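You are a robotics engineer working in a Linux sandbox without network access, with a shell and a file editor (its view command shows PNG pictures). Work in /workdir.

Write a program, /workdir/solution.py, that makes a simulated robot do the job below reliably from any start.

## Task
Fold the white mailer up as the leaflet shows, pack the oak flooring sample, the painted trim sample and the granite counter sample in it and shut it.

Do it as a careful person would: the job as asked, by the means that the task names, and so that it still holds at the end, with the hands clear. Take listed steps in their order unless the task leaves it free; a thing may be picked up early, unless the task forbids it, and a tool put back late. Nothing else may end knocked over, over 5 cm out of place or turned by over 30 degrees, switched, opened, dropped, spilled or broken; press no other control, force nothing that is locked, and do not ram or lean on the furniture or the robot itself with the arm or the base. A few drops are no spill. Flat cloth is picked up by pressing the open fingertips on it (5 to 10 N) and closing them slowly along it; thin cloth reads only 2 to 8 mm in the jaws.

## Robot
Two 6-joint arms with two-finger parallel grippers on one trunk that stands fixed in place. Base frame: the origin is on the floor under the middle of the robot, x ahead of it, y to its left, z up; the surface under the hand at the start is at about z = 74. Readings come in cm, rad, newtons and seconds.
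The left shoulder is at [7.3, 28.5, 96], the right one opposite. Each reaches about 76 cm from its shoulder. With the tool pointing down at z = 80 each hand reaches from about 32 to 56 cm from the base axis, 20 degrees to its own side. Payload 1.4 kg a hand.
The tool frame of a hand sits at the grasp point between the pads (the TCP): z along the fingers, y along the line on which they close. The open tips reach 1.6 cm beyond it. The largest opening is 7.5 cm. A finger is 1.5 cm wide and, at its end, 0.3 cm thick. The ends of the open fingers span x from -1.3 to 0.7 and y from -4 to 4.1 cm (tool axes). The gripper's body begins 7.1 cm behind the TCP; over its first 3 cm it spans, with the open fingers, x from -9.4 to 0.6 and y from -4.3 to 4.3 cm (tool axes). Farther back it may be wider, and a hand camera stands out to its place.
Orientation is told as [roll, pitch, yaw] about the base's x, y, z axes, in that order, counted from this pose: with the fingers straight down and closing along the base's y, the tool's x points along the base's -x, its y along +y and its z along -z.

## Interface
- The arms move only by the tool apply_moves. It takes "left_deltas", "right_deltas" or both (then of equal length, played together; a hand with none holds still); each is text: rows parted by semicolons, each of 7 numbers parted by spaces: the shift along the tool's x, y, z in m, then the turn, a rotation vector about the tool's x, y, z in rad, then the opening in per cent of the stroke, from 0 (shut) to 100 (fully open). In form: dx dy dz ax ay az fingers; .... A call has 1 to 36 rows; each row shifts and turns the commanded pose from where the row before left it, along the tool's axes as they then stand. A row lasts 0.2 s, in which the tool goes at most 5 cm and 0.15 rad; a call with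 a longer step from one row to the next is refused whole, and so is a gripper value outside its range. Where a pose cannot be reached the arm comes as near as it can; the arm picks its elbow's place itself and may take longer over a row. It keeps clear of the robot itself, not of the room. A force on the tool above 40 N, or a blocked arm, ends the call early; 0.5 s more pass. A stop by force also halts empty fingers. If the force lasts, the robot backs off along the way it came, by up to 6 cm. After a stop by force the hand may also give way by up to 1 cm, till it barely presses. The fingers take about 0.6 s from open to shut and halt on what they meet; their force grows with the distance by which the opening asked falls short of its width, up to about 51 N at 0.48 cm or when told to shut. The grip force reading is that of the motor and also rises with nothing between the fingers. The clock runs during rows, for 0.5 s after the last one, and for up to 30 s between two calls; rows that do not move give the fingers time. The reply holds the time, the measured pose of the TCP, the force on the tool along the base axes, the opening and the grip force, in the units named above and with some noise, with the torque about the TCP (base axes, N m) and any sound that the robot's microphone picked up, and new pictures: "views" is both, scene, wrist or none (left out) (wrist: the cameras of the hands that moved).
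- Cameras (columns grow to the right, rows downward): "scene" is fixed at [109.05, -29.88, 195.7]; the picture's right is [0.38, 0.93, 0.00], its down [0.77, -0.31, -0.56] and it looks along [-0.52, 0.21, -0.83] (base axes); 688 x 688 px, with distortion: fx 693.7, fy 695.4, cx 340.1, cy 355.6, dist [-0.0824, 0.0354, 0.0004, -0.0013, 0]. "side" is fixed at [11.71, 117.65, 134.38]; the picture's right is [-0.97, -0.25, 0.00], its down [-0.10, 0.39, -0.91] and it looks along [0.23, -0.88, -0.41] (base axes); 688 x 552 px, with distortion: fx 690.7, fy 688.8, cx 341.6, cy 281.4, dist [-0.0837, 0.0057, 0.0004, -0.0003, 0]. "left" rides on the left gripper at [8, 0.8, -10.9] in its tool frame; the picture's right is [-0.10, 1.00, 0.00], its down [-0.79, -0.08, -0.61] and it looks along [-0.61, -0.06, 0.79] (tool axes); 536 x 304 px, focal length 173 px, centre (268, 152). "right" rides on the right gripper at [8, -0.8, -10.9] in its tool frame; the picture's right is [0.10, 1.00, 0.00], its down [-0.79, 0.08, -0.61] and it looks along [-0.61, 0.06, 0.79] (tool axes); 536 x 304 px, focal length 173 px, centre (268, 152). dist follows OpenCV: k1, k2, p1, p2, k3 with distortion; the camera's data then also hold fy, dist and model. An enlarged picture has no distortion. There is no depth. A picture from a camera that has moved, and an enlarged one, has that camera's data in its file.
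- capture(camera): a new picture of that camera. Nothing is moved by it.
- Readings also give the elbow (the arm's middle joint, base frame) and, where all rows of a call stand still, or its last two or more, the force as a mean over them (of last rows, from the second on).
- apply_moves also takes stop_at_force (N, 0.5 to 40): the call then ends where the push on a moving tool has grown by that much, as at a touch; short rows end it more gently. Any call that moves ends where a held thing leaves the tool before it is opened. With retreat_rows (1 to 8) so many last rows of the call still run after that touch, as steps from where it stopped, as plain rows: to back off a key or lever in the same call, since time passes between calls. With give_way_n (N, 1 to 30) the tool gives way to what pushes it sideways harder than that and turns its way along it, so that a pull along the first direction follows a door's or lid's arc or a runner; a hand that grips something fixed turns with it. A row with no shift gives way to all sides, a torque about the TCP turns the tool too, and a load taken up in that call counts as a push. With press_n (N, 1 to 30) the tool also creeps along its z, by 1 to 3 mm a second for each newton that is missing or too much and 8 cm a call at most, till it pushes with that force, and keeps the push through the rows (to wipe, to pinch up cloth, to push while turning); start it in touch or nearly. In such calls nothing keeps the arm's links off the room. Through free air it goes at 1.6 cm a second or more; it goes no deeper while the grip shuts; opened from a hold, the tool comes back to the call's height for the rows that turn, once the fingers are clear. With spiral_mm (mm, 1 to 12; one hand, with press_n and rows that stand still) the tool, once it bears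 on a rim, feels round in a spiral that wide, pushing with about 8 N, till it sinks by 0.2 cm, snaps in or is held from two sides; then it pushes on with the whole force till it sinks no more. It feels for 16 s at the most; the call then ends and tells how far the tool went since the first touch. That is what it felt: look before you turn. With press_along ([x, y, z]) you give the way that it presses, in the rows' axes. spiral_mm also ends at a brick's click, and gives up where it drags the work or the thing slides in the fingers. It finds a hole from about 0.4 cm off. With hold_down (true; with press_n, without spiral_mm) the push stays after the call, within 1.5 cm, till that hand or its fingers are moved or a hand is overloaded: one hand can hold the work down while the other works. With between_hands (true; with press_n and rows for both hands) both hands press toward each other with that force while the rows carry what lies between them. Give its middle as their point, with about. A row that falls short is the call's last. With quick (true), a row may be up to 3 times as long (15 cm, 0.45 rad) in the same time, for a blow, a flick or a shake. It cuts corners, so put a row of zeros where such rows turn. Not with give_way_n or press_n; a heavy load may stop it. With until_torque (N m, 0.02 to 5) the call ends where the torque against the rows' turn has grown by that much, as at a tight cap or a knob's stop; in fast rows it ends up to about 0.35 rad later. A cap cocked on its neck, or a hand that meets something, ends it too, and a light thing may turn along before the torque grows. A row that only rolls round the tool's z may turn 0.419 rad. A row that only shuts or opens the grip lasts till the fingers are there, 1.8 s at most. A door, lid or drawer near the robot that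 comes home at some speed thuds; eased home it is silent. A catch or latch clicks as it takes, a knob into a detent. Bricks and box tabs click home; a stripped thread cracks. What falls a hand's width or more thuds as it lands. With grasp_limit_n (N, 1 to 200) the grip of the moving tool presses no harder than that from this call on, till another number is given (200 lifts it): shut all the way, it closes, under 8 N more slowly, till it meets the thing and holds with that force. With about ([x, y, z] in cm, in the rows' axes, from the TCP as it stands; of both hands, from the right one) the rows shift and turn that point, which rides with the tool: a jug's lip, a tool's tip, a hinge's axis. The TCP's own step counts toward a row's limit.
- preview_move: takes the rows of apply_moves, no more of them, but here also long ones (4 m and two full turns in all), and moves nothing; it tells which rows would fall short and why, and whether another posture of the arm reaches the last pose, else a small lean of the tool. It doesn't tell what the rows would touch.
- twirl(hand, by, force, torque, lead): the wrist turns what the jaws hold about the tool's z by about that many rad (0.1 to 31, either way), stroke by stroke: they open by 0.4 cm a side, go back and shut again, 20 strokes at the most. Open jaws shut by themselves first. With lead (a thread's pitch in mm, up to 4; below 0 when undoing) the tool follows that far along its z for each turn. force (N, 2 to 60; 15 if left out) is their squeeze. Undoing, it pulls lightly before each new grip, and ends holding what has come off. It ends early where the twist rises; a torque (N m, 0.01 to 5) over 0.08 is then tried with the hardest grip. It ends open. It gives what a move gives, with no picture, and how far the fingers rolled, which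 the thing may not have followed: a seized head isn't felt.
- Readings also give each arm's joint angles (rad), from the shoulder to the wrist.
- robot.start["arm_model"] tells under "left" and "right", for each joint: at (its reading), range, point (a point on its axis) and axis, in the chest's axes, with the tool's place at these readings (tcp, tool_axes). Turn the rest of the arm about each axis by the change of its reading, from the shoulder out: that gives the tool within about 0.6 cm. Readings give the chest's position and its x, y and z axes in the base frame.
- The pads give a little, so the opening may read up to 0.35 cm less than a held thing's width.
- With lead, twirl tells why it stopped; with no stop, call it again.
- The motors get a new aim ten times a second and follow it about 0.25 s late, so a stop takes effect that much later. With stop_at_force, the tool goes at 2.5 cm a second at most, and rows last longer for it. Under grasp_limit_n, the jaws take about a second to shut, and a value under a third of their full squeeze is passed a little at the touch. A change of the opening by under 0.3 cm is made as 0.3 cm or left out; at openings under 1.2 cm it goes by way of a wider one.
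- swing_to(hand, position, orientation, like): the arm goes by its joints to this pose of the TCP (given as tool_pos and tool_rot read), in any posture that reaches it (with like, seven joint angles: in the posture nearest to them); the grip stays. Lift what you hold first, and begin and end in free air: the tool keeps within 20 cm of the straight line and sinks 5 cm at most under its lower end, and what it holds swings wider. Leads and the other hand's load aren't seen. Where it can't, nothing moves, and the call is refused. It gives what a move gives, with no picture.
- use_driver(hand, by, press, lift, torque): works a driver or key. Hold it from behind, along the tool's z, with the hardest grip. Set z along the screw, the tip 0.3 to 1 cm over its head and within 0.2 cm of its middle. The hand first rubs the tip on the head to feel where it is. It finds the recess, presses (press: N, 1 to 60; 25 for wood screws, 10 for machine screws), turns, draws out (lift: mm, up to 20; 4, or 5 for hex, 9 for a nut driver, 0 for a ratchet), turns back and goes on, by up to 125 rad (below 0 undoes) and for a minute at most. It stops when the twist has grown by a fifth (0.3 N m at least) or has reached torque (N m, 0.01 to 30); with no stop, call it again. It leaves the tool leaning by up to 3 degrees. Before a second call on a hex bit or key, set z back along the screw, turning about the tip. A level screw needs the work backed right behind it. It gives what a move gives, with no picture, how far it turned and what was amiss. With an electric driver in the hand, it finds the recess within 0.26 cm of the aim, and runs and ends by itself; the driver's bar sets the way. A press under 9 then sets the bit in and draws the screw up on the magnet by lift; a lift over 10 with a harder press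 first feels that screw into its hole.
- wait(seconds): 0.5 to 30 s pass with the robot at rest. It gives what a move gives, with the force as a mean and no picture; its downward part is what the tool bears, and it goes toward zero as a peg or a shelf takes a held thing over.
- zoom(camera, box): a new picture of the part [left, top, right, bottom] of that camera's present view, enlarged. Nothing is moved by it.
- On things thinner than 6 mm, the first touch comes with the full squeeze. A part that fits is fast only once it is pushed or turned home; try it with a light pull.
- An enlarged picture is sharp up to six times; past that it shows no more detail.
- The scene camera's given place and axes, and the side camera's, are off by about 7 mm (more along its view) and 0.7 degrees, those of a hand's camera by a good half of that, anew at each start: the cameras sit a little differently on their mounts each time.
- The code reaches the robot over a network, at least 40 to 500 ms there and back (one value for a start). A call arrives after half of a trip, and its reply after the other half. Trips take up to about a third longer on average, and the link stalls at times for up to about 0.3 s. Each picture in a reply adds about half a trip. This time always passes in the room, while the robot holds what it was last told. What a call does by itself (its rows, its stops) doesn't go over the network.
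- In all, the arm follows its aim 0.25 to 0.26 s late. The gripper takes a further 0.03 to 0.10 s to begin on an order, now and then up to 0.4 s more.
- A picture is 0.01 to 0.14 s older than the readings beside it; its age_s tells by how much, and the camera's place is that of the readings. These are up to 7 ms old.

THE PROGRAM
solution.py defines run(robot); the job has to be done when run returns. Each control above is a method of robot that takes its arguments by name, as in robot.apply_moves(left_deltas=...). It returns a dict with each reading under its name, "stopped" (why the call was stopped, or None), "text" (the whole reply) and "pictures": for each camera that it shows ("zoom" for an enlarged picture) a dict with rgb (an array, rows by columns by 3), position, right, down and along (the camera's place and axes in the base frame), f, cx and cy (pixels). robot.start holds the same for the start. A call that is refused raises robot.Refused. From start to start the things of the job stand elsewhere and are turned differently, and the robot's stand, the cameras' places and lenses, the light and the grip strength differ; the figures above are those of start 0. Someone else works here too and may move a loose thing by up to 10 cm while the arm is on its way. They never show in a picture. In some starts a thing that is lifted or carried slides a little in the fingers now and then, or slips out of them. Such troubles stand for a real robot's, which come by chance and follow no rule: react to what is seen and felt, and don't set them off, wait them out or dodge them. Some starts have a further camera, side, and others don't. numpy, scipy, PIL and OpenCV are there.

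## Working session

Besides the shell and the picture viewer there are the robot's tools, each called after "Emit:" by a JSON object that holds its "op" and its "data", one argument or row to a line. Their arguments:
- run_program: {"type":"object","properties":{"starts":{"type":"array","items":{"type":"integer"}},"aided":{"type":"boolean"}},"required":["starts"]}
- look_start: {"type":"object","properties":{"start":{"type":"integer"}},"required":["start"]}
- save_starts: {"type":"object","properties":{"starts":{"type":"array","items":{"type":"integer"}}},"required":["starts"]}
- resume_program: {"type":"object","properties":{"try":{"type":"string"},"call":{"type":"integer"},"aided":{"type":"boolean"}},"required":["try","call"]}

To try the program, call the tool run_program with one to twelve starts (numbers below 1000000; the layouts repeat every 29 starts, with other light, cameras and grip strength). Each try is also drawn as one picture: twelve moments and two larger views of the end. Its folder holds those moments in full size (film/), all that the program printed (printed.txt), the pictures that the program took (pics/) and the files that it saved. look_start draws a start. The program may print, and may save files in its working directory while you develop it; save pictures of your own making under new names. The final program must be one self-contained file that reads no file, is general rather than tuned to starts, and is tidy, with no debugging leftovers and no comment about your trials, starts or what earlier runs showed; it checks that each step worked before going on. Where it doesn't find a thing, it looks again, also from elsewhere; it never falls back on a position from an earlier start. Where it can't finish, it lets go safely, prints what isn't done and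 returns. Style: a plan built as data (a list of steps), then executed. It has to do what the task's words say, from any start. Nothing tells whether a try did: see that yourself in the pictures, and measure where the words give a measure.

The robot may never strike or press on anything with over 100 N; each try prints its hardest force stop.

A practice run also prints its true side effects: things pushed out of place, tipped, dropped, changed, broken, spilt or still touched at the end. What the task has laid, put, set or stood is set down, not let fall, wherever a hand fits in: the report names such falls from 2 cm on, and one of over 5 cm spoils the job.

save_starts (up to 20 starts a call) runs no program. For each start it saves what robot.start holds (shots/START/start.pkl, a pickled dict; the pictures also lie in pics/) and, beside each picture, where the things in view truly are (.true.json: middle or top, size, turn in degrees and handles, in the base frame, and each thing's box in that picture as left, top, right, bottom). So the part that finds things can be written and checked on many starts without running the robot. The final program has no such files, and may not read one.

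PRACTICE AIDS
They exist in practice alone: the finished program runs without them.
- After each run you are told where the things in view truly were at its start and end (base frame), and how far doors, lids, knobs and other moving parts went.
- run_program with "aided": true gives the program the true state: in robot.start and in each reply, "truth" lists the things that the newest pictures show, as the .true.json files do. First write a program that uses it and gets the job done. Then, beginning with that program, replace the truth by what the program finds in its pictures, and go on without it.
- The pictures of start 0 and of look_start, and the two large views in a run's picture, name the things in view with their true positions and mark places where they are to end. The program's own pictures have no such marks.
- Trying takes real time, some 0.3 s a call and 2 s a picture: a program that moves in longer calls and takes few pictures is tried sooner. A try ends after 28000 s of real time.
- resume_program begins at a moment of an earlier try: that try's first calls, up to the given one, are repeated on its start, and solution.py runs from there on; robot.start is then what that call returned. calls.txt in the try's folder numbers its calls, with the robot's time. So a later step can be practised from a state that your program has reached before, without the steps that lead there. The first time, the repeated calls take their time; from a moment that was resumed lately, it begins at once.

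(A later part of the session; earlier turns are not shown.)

```bash
cd /workdir/dev; ls -la . src exp st | head -150
```

```text
.:
total 192
drwxr-xr-x 5 agent agent  4096 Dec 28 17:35 .
drwxr-xr-x 8 agent agent  4096 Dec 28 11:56 ..
-rw-r--r-- 1 agent agent   601 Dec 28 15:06 A.txt
-rw-r--r-- 1 agent agent   587 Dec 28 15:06 B.txt
-rw-r--r-- 1 agent agent  3010 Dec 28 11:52 C.txt
-rw-r--r-- 1 agent agent   292 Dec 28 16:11 a.py
-rw-r--r-- 1 agent agent   227 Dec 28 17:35 b.py
-rw-r--r-- 1 agent agent  4813 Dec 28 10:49 base.py
-rw-r--r-- 1 agent agent  1581 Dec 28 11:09 blank.py
-rwxr-xr-x 1 agent agent   265 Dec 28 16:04 build.sh
-rw-r--r-- 1 agent agent   540 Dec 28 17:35 c.py
-rw-r--r-- 1 agent agent  1472 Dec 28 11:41 calib.py
-rw-r--r-- 1 agent agent   876 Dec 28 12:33 calls.py
-rw-r--r-- 1 agent agent  1605 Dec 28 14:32 coll.py
-rw-r--r-- 1 agent agent  1354 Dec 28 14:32 coll2.py
-rw-r--r-- 1 agent agent  1016 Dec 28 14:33 coll3.py
-rw-r--r-- 1 agent agent  1613 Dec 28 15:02 coll4.py
-rw-r--r-- 1 agent agent  2450 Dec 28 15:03 coll5.py
-rw-r--r-- 1 agent agent  2436 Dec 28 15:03 coll6.py
-rw-r--r-- 1 agent agent   966 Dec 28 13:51 edges.py
drwxr-xr-x 2 agent agent  4096 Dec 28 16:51 exp
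-rw-r--r-- 1 agent agent  2957 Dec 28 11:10 fithand.py
-rw-r--r-- 1 agent agent  1172 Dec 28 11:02 fitk.py
-rw-r--r-- 1 agent agent  1011 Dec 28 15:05 hs.py
-rw-r--r-- 1 agent agent  1841 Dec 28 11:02 kin.py
-rw-r--r-- 1 agent agent   672 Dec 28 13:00 l14.py
-rw-r--r-- 1 agent agent  1371 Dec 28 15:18 lay.py
-rwxr-xr-x 1 agent agent   406 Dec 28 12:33 lg.sh
-rw-r--r-- 1 agent agent   863 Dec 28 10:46 mont.py
-rw-r--r-- 1 agent agent   768 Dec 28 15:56 oh.py
-rw-r--r-- 1 agent agent  1680 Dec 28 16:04 pre.py
-rw-r--r-- 1 agent agent   700 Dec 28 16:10 r1.py
-rw-r--r-- 1 agent agent   875 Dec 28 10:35 rectall.py
-rw-r--r-- 1 agent agent  1218 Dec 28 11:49 rectbase.py
-rw-r--r-- 1 agent agent   579 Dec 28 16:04 resume.py
-rw-r--r-- 1 agent agent  1176 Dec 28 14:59 rho.py
-rw-r--r-- 1 agent agent 22759 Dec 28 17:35 sim.py
drwxr-xr-x 2 agent agent  4096 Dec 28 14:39 src
drwxr-xr-x 2 agent agent  4096 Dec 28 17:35 st
-rw-r--r-- 1 agent agent   928 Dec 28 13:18 static.py
-rw-r--r-- 1 agent agent  1611 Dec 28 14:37 t.py
-rw-r--r-- 1 agent agent  1133 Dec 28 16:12 top.py

exp:
total 64
drwxr-xr-x 2 agent agent 4096 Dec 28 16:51 .
drwxr-xr-x 5 agent agent 4096 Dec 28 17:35 ..
-rw-r--r-- 1 agent agent  918 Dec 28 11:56 e11.py
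-rw-r--r-- 1 agent agent 3340 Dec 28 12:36 e14.py
-rw-r--r-- 1 agent agent 2723 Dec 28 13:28 e15.py
-rw-r--r-- 1 agent agent 4585 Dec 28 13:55 e16.py
-rw-r--r-- 1 agent agent 2374 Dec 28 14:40 e17.py
-rw-r--r-- 1 agent agent 1825 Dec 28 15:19 e18.py
-rw-r--r-- 1 agent agent  953 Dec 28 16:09 e19.py
-rw-r--r-- 1 agent agent 1719 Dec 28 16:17 e20.py
-rw-r--r-- 1 agent agent 4291 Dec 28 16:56 e21.py
-rw-r--r-- 1 agent agent 3438 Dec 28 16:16 head.py
-rw-r--r-- 1 agent agent 4804 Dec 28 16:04 state.py

src:
total 52
drwxr-xr-x 2 agent agent  4096 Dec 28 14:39 .
drwxr-xr-x 5 agent agent  4096 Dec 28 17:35 ..
-rw-r--r-- 1 agent agent  3720 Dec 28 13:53 10_model.py
-rw-r--r-- 1 agent agent  9100 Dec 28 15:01 20_arm.py
-rw-r--r-- 1 agent agent  2573 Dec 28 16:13 30_truth.py
-rw-r--r-- 1 agent agent  7406 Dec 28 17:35 40_hands.py
-rw-r--r-- 1 agent agent 16232 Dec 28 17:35 50_steps.py

st:
total 416
drwxr-xr-x 2 agent agent   4096 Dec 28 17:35 .
drwxr-xr-x 5 agent agent   4096 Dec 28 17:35 ..
-rw-r--r-- 1 agent agent   8194 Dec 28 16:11 40_hands_v18.py
-rw-r--r-- 1 agent agent   7367 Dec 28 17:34 40_hands_v20.py
-rw-r--r-- 1 agent agent  15033 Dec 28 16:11 50_steps_v18.py
-rw-r--r-- 1 agent agent  16122 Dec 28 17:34 50_steps_v20.py
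-rw-r--r-- 1 agent agent   2260 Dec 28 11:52 Abox.arm
-rw-r--r-- 1 agent agent   2130 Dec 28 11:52 Abox.pk
-rw-r--r-- 1 agent agent   2425 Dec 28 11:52 Aears.arm
-rw-r--r-- 1 agent agent   2130 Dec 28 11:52 Aears.pk
-rw-r--r-- 1 agent agent   2418 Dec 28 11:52 Afears.arm
-rw-r--r-- 1 agent agent   2130 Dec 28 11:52 Afears.pk
-rw-r--r-- 1 agent agent   2418 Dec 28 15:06 Afront.arm
-rw-r--r-- 1 agent agent   2144 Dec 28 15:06 Afront.pk
-rw-r--r-- 1 agent agent   2418 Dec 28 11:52 Aheld.arm
-rw-r--r-- 1 agent agent   2130 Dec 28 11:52 Aheld.pk
-rw-r--r-- 1 agent agent   2429 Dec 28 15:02 Bbox.arm
-rw-r--r-- 1 agent agent   2140 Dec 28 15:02 Bbox.pk
-rw-r--r-- 1 agent agent   2436 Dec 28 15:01 Bears.arm
-rw-r--r-- 1 agent agent   2130 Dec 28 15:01 Bears.pk
-rw-r--r-- 1 agent agent   2418 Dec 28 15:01 Bfears.arm
-rw-r--r-- 1 agent agent   2130 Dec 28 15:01 Bfears.pk
-rw-r--r-- 1 agent agent   2418 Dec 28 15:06 Bfront.arm
-rw-r--r-- 1 agent agent   2144 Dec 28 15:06 Bfront.pk
-rw-r--r-- 1 agent agent   2429 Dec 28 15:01 Bheld.arm
-rw-r--r-- 1 agent agent   2130 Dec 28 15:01 Bheld.pk
-rw-r--r-- 1 agent agent   2418 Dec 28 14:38 Bpacked.arm
-rw-r--r-- 1 agent agent   2140 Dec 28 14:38 Bpacked.pk
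-rw-r--r-- 1 agent agent   2425 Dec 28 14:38 Bshut.arm
-rw-r--r-- 1 agent agent   2140 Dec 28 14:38 Bshut.pk
-rw-r--r-- 1 agent agent   2418 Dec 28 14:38 Bwings.arm
-rw-r--r-- 1 agent agent   2140 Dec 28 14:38 Bwings.pk
-rw-r--r-- 1 agent agent   2452 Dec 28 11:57 Cbox.arm
-rw-r--r-- 1 agent agent   2174 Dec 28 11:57 Cbox.pk
-rw-r--r-- 1 agent agent   2425 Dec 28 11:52 Cears.arm
-rw-r--r-- 1 agent agent   2130 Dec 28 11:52 Cears.pk
-rw-r--r-- 1 agent agent   2418 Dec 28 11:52 Cfears.arm
-rw-r--r-- 1 agent agent   2130 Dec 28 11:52 Cfears.pk
-rw-r--r-- 1 agent agent   2418 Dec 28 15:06 Cfront.arm
-rw-r--r-- 1 agent agent   2144 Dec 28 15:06 Cfront.pk
-rw-r--r-- 1 agent agent   2452 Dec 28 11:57 Cheld.arm
-rw-r--r-- 1 agent agent   2164 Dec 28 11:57 Cheld.pk
-rw-r--r-- 1 agent agent   2418 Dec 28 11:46 back.arm
-rw-r--r-- 1 agent agent   2137 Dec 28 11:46 back.pk
-rw-r--r-- 1 agent agent 131214 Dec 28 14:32 collpairs.pkl
-rw-r--r-- 1 agent agent   2425 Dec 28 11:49 ears.arm
-rw-r--r-- 1 agent agent   2130 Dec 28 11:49 ears.pk
-rw-r--r-- 1 agent agent   2418 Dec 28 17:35 ears34.arm
-rw-r--r-- 1 agent agent   2144 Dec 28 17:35 ears34.pk
-rw-r--r-- 1 agent agent   2425 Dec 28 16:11 ears37.arm
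-rw-r--r-- 1 agent agent   2144 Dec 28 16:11 ears37.pk
-rw-r--r-- 1 agent agent   2102 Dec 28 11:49 fears.arm
-rw-r--r-- 1 agent agent   2130 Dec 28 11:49 fears.pk
-rw-r--r-- 1 agent agent   2418 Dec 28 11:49 front.arm
-rw-r--r-- 1 agent agent   2144 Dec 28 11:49 front.pk
-rw-r--r-- 1 agent agent   2452 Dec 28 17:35 front34.arm
-rw-r--r-- 1 agent agent   2171 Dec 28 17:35 front34.pk
-rw-r--r-- 1 agent agent   2418 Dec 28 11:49 held.arm
-rw-r--r-- 1 agent agent   2130 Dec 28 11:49 held.pk
-rw-r--r-- 1 agent agent   2418 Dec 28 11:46 slid.arm
-rw-r--r-- 1 agent agent   2144 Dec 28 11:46 slid.pk
-rw-r--r-- 1 agent agent   2452 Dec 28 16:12 walls37.arm
-rw-r--r-- 1 agent agent   2164 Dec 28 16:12 walls37.pk
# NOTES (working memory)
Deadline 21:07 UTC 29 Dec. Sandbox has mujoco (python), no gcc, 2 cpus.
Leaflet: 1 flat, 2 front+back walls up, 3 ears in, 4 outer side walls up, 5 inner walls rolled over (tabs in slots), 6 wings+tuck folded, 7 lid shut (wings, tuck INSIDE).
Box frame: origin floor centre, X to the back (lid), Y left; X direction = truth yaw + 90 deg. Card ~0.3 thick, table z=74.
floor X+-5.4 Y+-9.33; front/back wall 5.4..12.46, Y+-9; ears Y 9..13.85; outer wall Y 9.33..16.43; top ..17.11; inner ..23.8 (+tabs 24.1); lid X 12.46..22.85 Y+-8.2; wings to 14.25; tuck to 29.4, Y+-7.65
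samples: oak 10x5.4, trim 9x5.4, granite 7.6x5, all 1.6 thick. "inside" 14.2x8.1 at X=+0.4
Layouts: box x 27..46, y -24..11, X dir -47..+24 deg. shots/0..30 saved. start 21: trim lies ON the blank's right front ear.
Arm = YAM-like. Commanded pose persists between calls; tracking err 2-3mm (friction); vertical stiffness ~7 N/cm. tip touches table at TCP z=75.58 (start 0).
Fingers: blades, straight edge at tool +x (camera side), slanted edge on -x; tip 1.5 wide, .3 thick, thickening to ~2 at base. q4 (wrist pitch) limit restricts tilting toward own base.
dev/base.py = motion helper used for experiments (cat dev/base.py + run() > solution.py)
REAL SIM IS SLOW: ~8 s real per sim s + ~4.5 min overhead per run. log to log.txt not print (reply echoes prints). dev/last.sh shows log+montage (pics/m.png)
Friction-lift of flat flap edge w/ fingertip works up to ~20deg w/ 4-8N preload (lateral arm stiffness ~2.7N/cm, deadband .5cm), then slips; crease elastic at <=8deg, k~0.8 Ncm/deg per 10.5cm. Holding with 12N slid at ~9N push.
Starts in one run_program call run IN PARALLEL (>=4). Reply costs ~1.5k tokens per start. dev/lg.sh RUN shows log; dev/mont.py RUN 'pattern' cols width -> pics/m.png
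Friction lift WORKS with open jaws, INNER pad face of outer finger, tool tilt 10deg toward flap, N=7.5N radial + 2.5N tangential, hold hand ~22N (ear to 83deg, inner wall to 68). Outer face of closed fingers slipped at 22deg.
Crease set: 83->40, 68->33, 22->8.5, 6->0.4; peak moment at ~15deg then softens. When a row is 'out of reach' the commanded pose resets (must resync).
Run 009: ear set: 70->33,118->59,154->78,172->92 (1s), 172 held +5s ->103 (CREEP). inner wall 154/top 26 -> 82/10 (inner yields first, top little). Over-bend by pushing with closed tip along arc r=3.6..5 works.
Single-point hold: blank PIVOTS if push line misses the hold point (start 24).
data: runs/009_start3/prev.pkl (previews), runs/009_start10/pics.pkl (hand cam pics), runs/009_*/log.pkl (cmd vs readings)
```

```bash
cd /workdir/dev; cat src/10_model.py src/20_arm.py src/30_truth.py
```

```text
"""Folds the white mailer, packs the three samples in it and shuts it.

Lengths are in cm, forces in N. The mailer's frame has its origin on the table under the middle
of its floor, X toward the lid and Y to the left. Moves are written for the left side and
mirrored for the right one.
"""
import re
from collections import namedtuple

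import cv2
import numpy as np
from scipy.spatial.transform import Rotation

X, Y, Z = np.eye(3)
LEFT, RIGHT = 1, -1
SIDES = (LEFT, RIGHT)
NAME = {LEFT: "left", RIGHT: "right"}
TABLE = 74.0
CARD = 0.3


class Trouble(Exception):
    """A step did not come out as it should."""


def vec(*parts):
    return np.array(parts, float)


def unit(v):
    return v / np.linalg.norm(v)


def cos(degrees):
    return np.cos(np.radians(degrees))


def sin(degrees):
    return np.sin(np.radians(degrees))


def cross(a, b):
    return np.array([a[1] * b[2] - a[2] * b[1], a[2] * b[0] - a[0] * b[2], a[0] * b[1] - a[1] * b[0]])


def rotation(vector):
    return cv2.Rodrigues(np.asarray(vector, float))[0]


def rotvec(matrix):
    return Rotation.from_matrix(matrix).as_rotvec()


def about(axis, degrees):
    return rotation(np.radians(degrees) * axis)


def wrapped(degrees, period=360):
    return (degrees + period / 2) % period - period / 2


# ---------------------------------------------------------------- the blank

Panel = namedtuple("Panel", "parent hinge axis outline")


def cut_blank():
    """The flat blank's panels, parents first; a positive angle about `axis` folds a panel up."""
    def both_halves(half):
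        return half + [(x, -y) for x, y in half[::-1]]

    panels = {
        "floor": (None, (0, 0), Z, both_halves([(-5.4, 9.33), (5.4, 9.33)])),
        "front wall": ("floor", (-5.4, 0), Y, both_halves([(-5.4, 9), (-12.46, 9)])),
        "back wall": ("floor", (5.4, 0), -Y, both_halves([(5.4, 9), (12.46, 9)])),
        "lid": ("back wall", (12.46, 0), -Y, both_halves([(12.46, 8.2), (22.85, 8.2)])),
        "tuck": ("lid", (22.85, 0), -Y,
                 both_halves([(22.85, 7.65), (27.5, 7.65), (28.45, 7.4), (29.15, 6.7), (29.4, 5.75)])),
    }
    ear = [(5.75, 9), (12.2, 9), (12.15, 11.5), (10.7, 13.85), (6.1, 13.85), (5.75, 13.5)]
    wing = [(12.85, 8.2), (22.3, 8.2), (20.2, 14.25), (17.3, 14.2), (15.5, 13), (14, 11.5), (13, 9.5)]
    for side in SIDES:
        own = NAME[side] + " "
        for name, parent, outline in (
                ("front ear", "front wall", [(-x, y) for x, y in ear]),
                ("back ear", "back wall", ear),
                ("outer wall", "floor", [(-5.55, 9.33), (5.55, 9.33), (5.55, 16.43), (-5.55, 16.43)]),
                ("wall top", own + "outer wall", [(-5.2, 16.43), (5.2, 16.43), (5.2, 17.11), (-5.2, 17.11)]),
                ("inner wall", own + "wall top", [(-5.15, 17.11), (5.15, 17.11), (4.85, 23.8), (-4.85, 23.8)]),
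                ("wing", "lid", wing)):
            panels[own + name] = (parent, (0, side * outline[0][1]), side * X, [(x, side * y) for x, y in outline])
    return {name: Panel(parent, vec(*hinge, CARD / 2), axis, np.array([(x, y, CARD / 2) for x, y in outline]))
            for name, (parent, hinge, axis, outline) in panels.items()}


PANELS = cut_blank()
CREASES = [name for name in PANELS if name != "floor"]


def panel_frames(angles):
    """Each panel's rotation and shift from its flat place, given the creases' angles in degrees."""
    frames = {"floor": (np.eye(3), np.zeros(3))}
    for name in CREASES:
        panel = PANELS[name]
        turn, (parent_turn, parent_shift) = about(panel.axis, angles[name]), frames[panel.parent]
        frames[name] = (parent_turn @ turn, parent_turn @ (panel.hinge - turn @ panel.hinge) + parent_shift)
    return frames


# ---------------------------------------------------------------- the arms

DOWN = np.diag([-1.0, 1.0, -1.0])
FINGERTIP = vec(0, 0, 1.6)
FULL_GAP = 7.5

Key = namedtuple("Key", "position turn gap push pace")
Key.__doc__ = "A TCP pose with the jaws' gap, the force that the fingertips exert and the cm per row on the way there."


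class Arm:
    """Kinematics and joint springs of one arm, and what it was last told."""

    UPPER, FORE, KINK, WRIST, TOOL = 26.4, 25.224, 0.2402, 7.41, vec(4.43, 0, 16.61)
    LOW = vec(-2.58, -1.535, 0.035, -1.535, -1.535, -2.059)
    HIGH = vec(2.58, 2.059, 3.054, 1.535, 1.535, 2.059)
    STIFFNESS = vec(7000, 6900, 6300, 1570, 1280, 1120)
    FRICTION = vec(30, 70, 65, 14, 12, 7)

    def __init__(self, side, reply):
        self.side, self.name, self.base = side, NAME[side], vec(6, 30 * side, 96)
        self.offset = np.zeros(6)
        self.trim = np.zeros(6)
        self.lead = np.zeros(6)
        self.read(reply)
        self.take_over(self.gap)
        if np.linalg.norm(rotvec(self.told[1] @ DOWN)) < 0.04:
            self.told = (self.told[0], DOWN)

    def read(self, reply):
        self.reading = (np.array(reply[self.name + "_tool_pos"], float),
                        Rotation.from_euler("xyz", reply[self.name + "_tool_rot"]).as_matrix() @ DOWN)
        self.joints = self.solve(*self.reading)[0]
        self.gap = reply[self.name + "_gripper_width"]
        self.force = np.array(reply[self.name + "_force"], float)

    def take_over(self, gap):
        """Goes on from where the arm stands."""
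        self.told = self.reading
        self.key = Key(*self.pose(), gap, np.zeros(3), 3)
        self.aim = self.joints + self.offset

    def fall_back(self, before, after, lack):
        """Goes on from a row that ended so many cm short."""
        (position, turn), self.key, self.aim = after
        step = position - before[0][0]
        self.told = (position - step * min(1, lack / (np.linalg.norm(step) + 1e-9)), turn)

    def pose(self):
        return self.chain(self.joints + self.offset)[:2]

    def chain(self, q):
        """The TCP's position and turn, and a point on each joint's axis with that axis."""
        out = vec(np.cos(q[0]), np.sin(q[0]), 0)
        across = vec(-out[1], out[0], 0)

        def ray(angle):
            return np.sin(angle) * out + np.cos(angle) * Z

        shoulder = self.base + 2 * out
        elbow = shoulder + self.UPPER * ray(q[1])
        pitch = elbow + self.FORE * ray(q[1] + q[2] - self.KINK)
        link, yaw_axis = ray(q[1:4].sum()), ray(q[1:4].sum() + np.pi / 2)
        wrist = pitch + self.WRIST * link
        z = np.cos(q[4]) * link + np.sin(q[4]) * cross(yaw_axis, link)
        x = np.cos(q[5]) * yaw_axis + np.sin(q[5]) * cross(z, yaw_axis)
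        turn = np.column_stack([x, cross(z, x), z])
        return (wrist + turn @ self.TOOL, turn, np.array([self.base, shoulder, elbow, pitch, wrist, wrist]),
                np.array([Z, across, across, across, yaw_axis, z]))

    def solve(self, position, turn):
        """The joint angles of a pose, and by how many rad they keep off the nearest limit."""
        wrist, z = position - turn @ self.TOOL - self.base, turn[:, 2]
        swing = np.arctan2(wrist[1], wrist[0])
        out = vec(np.cos(swing), np.sin(swing), 0)
        yaw = -np.arcsin(np.clip(z @ vec(-out[1], out[0], 0), -1, 1))
        dip = np.arctan2(z @ out, z[2]) % (2 * np.pi)
        yaw_axis = np.cos(dip) * out - np.sin(dip) * Z
        roll = np.arctan2(turn[:, 0] @ cross(z, yaw_axis), turn[:, 0] @ yaw_axis)
        far, high = wrist @ out - 2 - self.WRIST * np.sin(dip), wrist[2] - self.WRIST * np.cos(dip)
        span = np.hypot(far, high)
        bend = np.arccos(np.clip((span ** 2 - self.UPPER ** 2 - self.FORE ** 2) / (2 * self.UPPER * self.FORE), -1, 1))
        lift = np.arctan2(far, high) - np.arctan2(self.FORE * np.sin(bend), self.UPPER + self.FORE * np.cos(bend))
        q = vec(swing, lift, bend + self.KINK, dip - lift - bend - self.KINK, yaw, roll)
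        return q, min((q - self.LOW).min(), (self.HIGH - q).min(), (self.UPPER + self.FORE - span) / 10)

    def torques(self, q, push):
        position, turn, points, axes = self.chain(q)
        return np.cross(axes, position + turn @ FINGERTIP - points) @ push

    def row(self, key):
        """The row that brings the true hand to the key, allowing for soft joints and their friction."""
        q, margin = self.solve(key.position, key.turn)
        if margin < 0 and not getattr(self, 'warned', 0): self.warned = 1; log('      IK', self.name, np.round(q, 2), '%.2f' % margin)
        slack = self.FRICTION / self.STIFFNESS
        self.lead = np.clip(self.lead + q - self.aim, -slack, slack)
        order = q - self.offset + self.trim + self.lead + self.torques(q, key.push) / self.STIFFNESS
        position, turn = self.chain(np.clip(order, self.LOW + 0.01, self.HIGH - 0.01))[:2]
        shift, spin = self.told[1].T @ (position - self.told[0]), rotvec(self.told[1].T @ turn)
        shift, spin = (np.round(v * min(1, most / (np.linalg.norm(v) + 1e-9)), 5)
                       for v, most in ((shift / 100, 0.049), (spin, 0.148)))
        self.told = (self.told[0] + self.told[1] @ shift * 100, self.told[1] @ rotation(spin))
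        self.key, self.aim = key, q
        return " ".join("%.5f" % v for v in (*shift, *spin)) + " %.1f" % min(100, 100 * key.gap / FULL_GAP)

    def between(self, keys):
        """One key for each row on straight lines through the keys."""
        rows, last = [], self.key
        for key in keys:
            spin = rotvec(last.turn.T @ key.turn)
            count = int(max(1, *np.ceil([np.linalg.norm(key.position - last.position) / key.pace - 1e-6,
                                         np.linalg.norm(spin) / 0.13, np.linalg.norm(key.push - last.push) / 6,
                                         abs(key.gap - last.gap) / 2.6])))
            for share in np.arange(1, count + 1) / count:
                position, gap, push = (a + (b - a) * share for a, b in (
                    (last.position, key.position), (last.gap, key.gap), (last.push, key.push)))
                rows.append(Key(position, last.turn @ rotation(spin * share), gap, push, key.pace))
            last = key
        return rows

    def swing(self, start, end):
        """Keys from one pose to another by the joints."""
        a, b = self.solve(start.position, start.turn)[0], self.solve(end.position, end.turn)[0]
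        coarse = [self.chain(q)[:2] for q in np.linspace(a, b, 9)]
        count = int(1 + 8 * max(max(np.linalg.norm(p - q) / 4.2, np.linalg.norm(rotvec(r.T @ s)) / 0.125)
                                for (p, r), (q, s) in zip(coarse, coarse[1:])))
        return [Key(*self.chain(a + (b - a) * share)[:2], start.gap + (end.gap - start.gap) * share, end.push, 4.5)
                for share in np.arange(1, count + 1) / count]


class Rig:
    """Plays keys on the two arms."""

    def __init__(self, robot):
        self.robot, self.reply = robot, robot.start
        self.arms = {side: Arm(side, robot.start) for side in SIDES}

    def take(self, reply):
        self.reply = reply
        for arm in self.arms.values():
            arm.read(reply)
        return reply

    def move(self, paths, **options):
        """Plays a list of keys on each of the given sides, together."""
        rows = {side: self.arms[side].between(keys) for side, keys in paths.items()}
        count = max(map(len, rows.values()))
        rows = {side: keys + keys[-1:] * (count - len(keys)) for side, keys in rows.items()}
        for first in range(0, count, 36):
            deltas, trail = {}, {}
            for side, keys in rows.items():
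                arm = self.arms[side]
                trail[side], texts = [(arm.told, arm.key, arm.aim)], []
                for key in keys[first:first + 36]:
                    texts.append(arm.row(key))
                    trail[side].append((arm.told, arm.key, arm.aim))
                deltas[NAME[side] + "_deltas"] = ";".join(texts)
            reply = self.take(self.robot.apply_moves(**deltas, **options))
            if reply["stopped"]:
                for side in rows:
                    self.arms[side].take_over(self.arms[side].key.gap)
                raise Trouble(reply["stopped"])
            short = re.findall(r"(left|right) hand out of reach.*?row (\d+).*?short by ([\d.]+) cm", reply["text"])
            if short:
                row = min(int(number) for _, number, _ in short)
                for side in rows:
                    lack = sum(float(cm) for name, _, cm in short if name == NAME[side])
                    self.arms[side].fall_back(trail[side][row - 1], trail[side][row], lack)
                raise Trouble("the %s hand fell short" % short[0][0])

    def settle(self, side):
        """In free air, takes up what the arm lacks to its key."""
        arm = self.arms[side]
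        arm.trim = np.clip(arm.trim + 0.8 * (arm.aim - arm.joints - arm.offset), -0.05, 0.05)

    def wait(self, seconds):
        self.take(self.robot.wait(seconds=seconds))


import os
SHOOT=('slid','rocked','straddled','right off','front ear','released','ear lifted','ear folded','inner lifted','over ear','left off','back held','outer up','clamped','side let go','gripped','over box','packed','lid held','tuck folded','lid let go','wings let go','by lid','end')
class Eyes:
    """Stand-in for vision: reads the truth."""
    def __init__(self, rig):
        self.rig=rig; self.angle={n:0. for n in CREASES}; self.place=np.zeros(3); self.n=0; self.shown={}; self.samples={}; self.note(rig.reply)
    def note(self,r):
        for t in r.get('truth') or []:
            n=t['name']
            if n=='white mailer': self.tilt=t.get('tilt') or 0; h=wrapped(t['yaw']+90); self.place=vec(*(np.array(t['centre'][:2])-5.4*(1-cos(self.tilt))*vec(cos(h),sin(h))),h)
            elif 'now' in t and n.startswith('white mailer'): self.angle[n[13:].replace('lid wing','wing').replace('tuck flap','tuck')]=t['now']
            elif 'sample' in n: self.samples[n]=t
    def look(self,tag='',at=(0,0,4),rad=24):
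        R=self.rig.robot
        if hasattr(R,'snap'): self.note(self.rig.take(R.wait(.3))); R.snap(tag)
        else:
            name='side' if 'side' in R.start['pictures'] else 'scene'; cam=R.start['pictures'][name]
            P=vec(*self.place[:2],TABLE)+about(Z,self.place[2])@vec(*at)-cam['position']; u,v=vec(P@cam['right'],P@cam['down'])/(P@cam['along'])*cam['f']+[cam['cx'],cam['cy']]; r=rad*cam['f']/np.linalg.norm(P); H,W=cam['rgb'].shape[:2]
            if tag in SHOOT:
                for c in ('left','right'): self.note(R.capture(camera=c))
            if tag in ('back held','side let go','wings let go','end'): self.note(R.capture(camera='scene'))
            o=R.zoom(camera=name,box=[int(max(0,u-r)),int(max(0,v-r*H/W)),int(min(W,u+r)),int(min(H,v+r*H/W))]); self.note(o)
            im=o['pictures']['zoom']['rgb'][...,::-1].copy(); cv2.putText(im,'%d %s'%(self.n,tag),(3,22),0,.8,(0,255,255),2); cv2.imwrite('s%02d.png'%self.n,im); self.n+=1
        if tag not in os.environ.get("QUIET","").split(","): log('%d %-12s t%.0f'%(self.n-1,tag,self.rig.reply['t']),np.round(self.place,1),'tilt %.0f'%self.tilt,' '.join('%s=%.0f'%(''.join(w[0] for w in n.split()) if ' ' in n else n,a) for n,a in self.angle.items() if abs(a-self.shown.get(n,0))>1.5 and not self.shown.update({n:a})),*([] if hasattr(R,'snap') else ['\n        ']+['%s tip %s gap %.2f F %s'%(NAME[s][0],np.round(about(Z,-self.place[2])@(a.pose()[0]+a.pose()[1]@FINGERTIP-vec(*self.place[:2],TABLE)),1),a.gap,np.round(a.force)) for s,a in self.rig.arms.items()]))
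```

```bash
cd /workdir/dev; cat src/40_hands.py
```

```text
# ---------------------------------------------------------------- moves in the mailer's frame

def tool(heading=0, lean=0, bank=0):
    """A turn of the left tool: about the vertical, then fingers forward, then fingers toward its right."""
    return about(Z, heading) @ about(Y, -lean) @ about(X, -bank) @ DOWN


def sided(side, name):
    return NAME[side] + " " + name


class Hands:
    """The moves that the steps are made of."""

    def __init__(self, rig, eyes):
        self.rig, self.eyes = rig, eyes

    def frame(self, side, place=None):
        """The matrix and origin that take the mailer's frame, mirrored for the right side, to the base."""
        x, y, heading = self.eyes.place if place is None else place
        return about(Z, heading) @ np.diag([1, side, 1]), vec(x, y, TABLE)

    def key(self, side, at, turn, gap=0, finger=0, push=(0, 0, 0), pace=3, place=None):
        """The key with the fingertips' middle (or the pad of finger +1 or -1) at a point."""
        axes, origin = self.frame(side, place)
        position = origin + axes @ (vec(*at) - turn @ (FINGERTIP + finger * gap / 2 * Y))
        return Key(position, axes @ turn @ np.diag([1, side, 1]), gap, axes @ vec(*push), pace)

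    def tip(self, side, finger=0):
        """Where the fingertips have got to."""
        arm, (axes, origin) = self.rig.arms[side], self.frame(side)
        position, turn = arm.pose()
        return axes.T @ (position + turn @ (FINGERTIP + side * finger * arm.gap / 2 * Y) - origin)

    def move(self, side, *keys, **options):
        self.rig.move({side: keys}, **options)

    def route(self, side, key, height=9):
        """Keys that go up to the height, swing over and come down to the key."""
        arm = self.rig.arms[side]
        start, end = (k._replace(position=vec(*k.position[:2], max(k.position[2], TABLE + height + 1.6)),
                                 push=np.zeros(3), pace=4) for k in (arm.key, key))
        return [arm.key._replace(push=np.zeros(3))] * 2 * bool(arm.key.push.any()) + [start] + arm.swing(start, end) + [key]

    def reach(self, keys, height=9):
        """Brings the hands to keys in free air."""
        paths = {side: self.route(side, key, height) for side, key in keys.items()}
        if len(paths) == 2:
            shifts = [key.position[1] - self.rig.arms[side].key.position[1] for side, key in keys.items()]
            behind = RIGHT if sum(shifts) > 0 else LEFT
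            paths[behind] = [self.rig.arms[behind].key] * int(min(6, abs(sum(shifts)) / 4)) + paths[behind]
        self.rig.move(paths)
        for side in keys:
            self.rig.settle(side)

    def rest_key(self, side):
        return self.key(side, (-4, 25, 13), tool(-30, 15), FULL_GAP)

    def rest(self, *sides):
        self.reach({side: self.rest_key(side) for side in sides})

    def let_go(self, side, gap, away):
        """Eases off where the hand stands, opens it and takes it away."""
        arm = self.rig.arms[side]
        key = Key(*arm.pose(), arm.key.gap, np.zeros(3), 3)
        self.move(side, key, key._replace(gap=gap), key._replace(gap=gap),
                  key._replace(gap=gap, position=key.position + self.frame(side)[0] @ away))

    @staticmethod
    def moved(key, start, end):
        """The key as it lies once the mailer has gone from one place to another."""
        turn = about(Z, end[2] - start[2])
        return key._replace(position=vec(*end[:2], 0) + turn @ (key.position - vec(*start[:2], 0)), turn=turn @ key.turn)

    def carry(self, sides, place):
        """Takes the mailer to a place with the hands that grip it."""
        start = self.eyes.place
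        self.rig.move({side: [self.moved(self.rig.arms[side].key, start, on)._replace(push=-3 * Z, pace=1.2)
                              for on in np.linspace(start, place, 5)[1:]] for side in sides})
        self.eyes.look('carried')

    def press_keys(self, side, at, turn, force):
        """The keys above a point of the flat card, on it and pressing on it."""
        return (self.key(side, (*at, 2.5), turn), self.key(side, (*at, 0), turn, pace=1.3),
                self.key(side, (*at, CARD), turn, push=-force * Z))

    def floor_hold(self, side):
        return self.press_keys(side, (4, 6), tool(-10, 5, 15), 20)

    def arrive(self, side, key, hold, height=9):
        """Brings one hand to a key in free air, and the other down on the blank unless it is there already."""
        held = self.rig.arms[-side].key
        if held.push.any() and np.linalg.norm(held.position - hold[-1].position) < 1.2:
            self.reach({side: key}, height)
        else:
            self.reach({side: key, -side: hold[0]}, height)
            self.move(-side, *hold[1:])

    def lift_edge(self, side, hinge, width, start, bank):
        """Presses a pad against a side flap's edge and swings it up, while the other hand holds the blank."""
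        def ray(angle):
            return vec(0, cos(angle), sin(angle))

        def key(at, **more):
            return self.key(side, at, turn, 5.5, 1, **more)

        turn, rise, press = tool(0, 0, bank), width * sin(start), 7
        overlap = np.clip(rise - 0.4, 0, 1.3)
        edge = vec(*hinge, 0) + width * ray(start) + overlap * turn[:, 2]
        self.arrive(side, key(edge + 1.4 * Y + (2.2 + overlap) * Z), self.floor_hold(-side))
        if rise > 0.7:
            self.move(side, key(edge + 1.4 * Y, pace=1.3), key(edge, pace=0.8))
            first = key(edge, push=-press * ray(start))
        else:
            start = 0
            self.move(side, key(edge + 1.4 * Y - 0.2 * Z, pace=1.3), key(edge + 1.4 * Y, push=-2.5 * Z),
                      key(edge, push=-3 * Z, pace=0.8), *(key(edge, push=-share * press * Y - 3 * Z) for share in (0, 0.5, 1)))
            log('      pre', np.round(self.tip(side, 1) - edge, 2), 'F', (self.frame(side)[0].T @ self.rig.arms[side].force).round(0))
            edge = self.tip(side, 1) - max(0, (self.tip(side, 1) - edge)[1] - 0.3) * Y
            first = key(edge, push=-press * Y - Z)
        centre = edge - width * ray(start)
        end = centre + width * ray(80)
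        self.move(side, first, *(key(centre + width * ray(angle), pace=5,
                                     push=1.5 * ray(angle + 90) - np.interp(angle, (20, 60), (press, 3)) * ray(angle))
                                 for angle in np.linspace(start, 80, 5)[1:]),
                  *[key(end, push=1.5 * ray(170) - 3 * ray(80))] * 3, key(end), key(end + Y + 7 * Z, pace=2))

    def crease(self, side, hinge, flat, normal, radius, turn, start, end, dwell, force, overlap=0):
        """Keys that push a flap round its hinge with the shut fingers, keep it there and let it come back.

        While the flap is too low for the tips to get under it, its edge lies `overlap` up the fingers.
        """
        def key(angle, push, pace=1.4):
            ray, onward = cos(angle) * flat + sin(angle) * normal, cos(angle) * normal - sin(angle) * flat
            at = hinge + radius * ray - 0.6 * onward
            if overlap and turn[:, 2] @ onward < 0:
                at = at + overlap * (ray + turn[:, 2])
            return self.key(side, at, turn, push=push * onward, pace=pace)

        keys = [key(angle, force) for angle in np.linspace(start, end, 2 + int((end - start) / 20))]
        return keys + keys[-1:] * round(dwell / 0.2) + [key(end - 20, 0), key(end - 40, 0)]
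```

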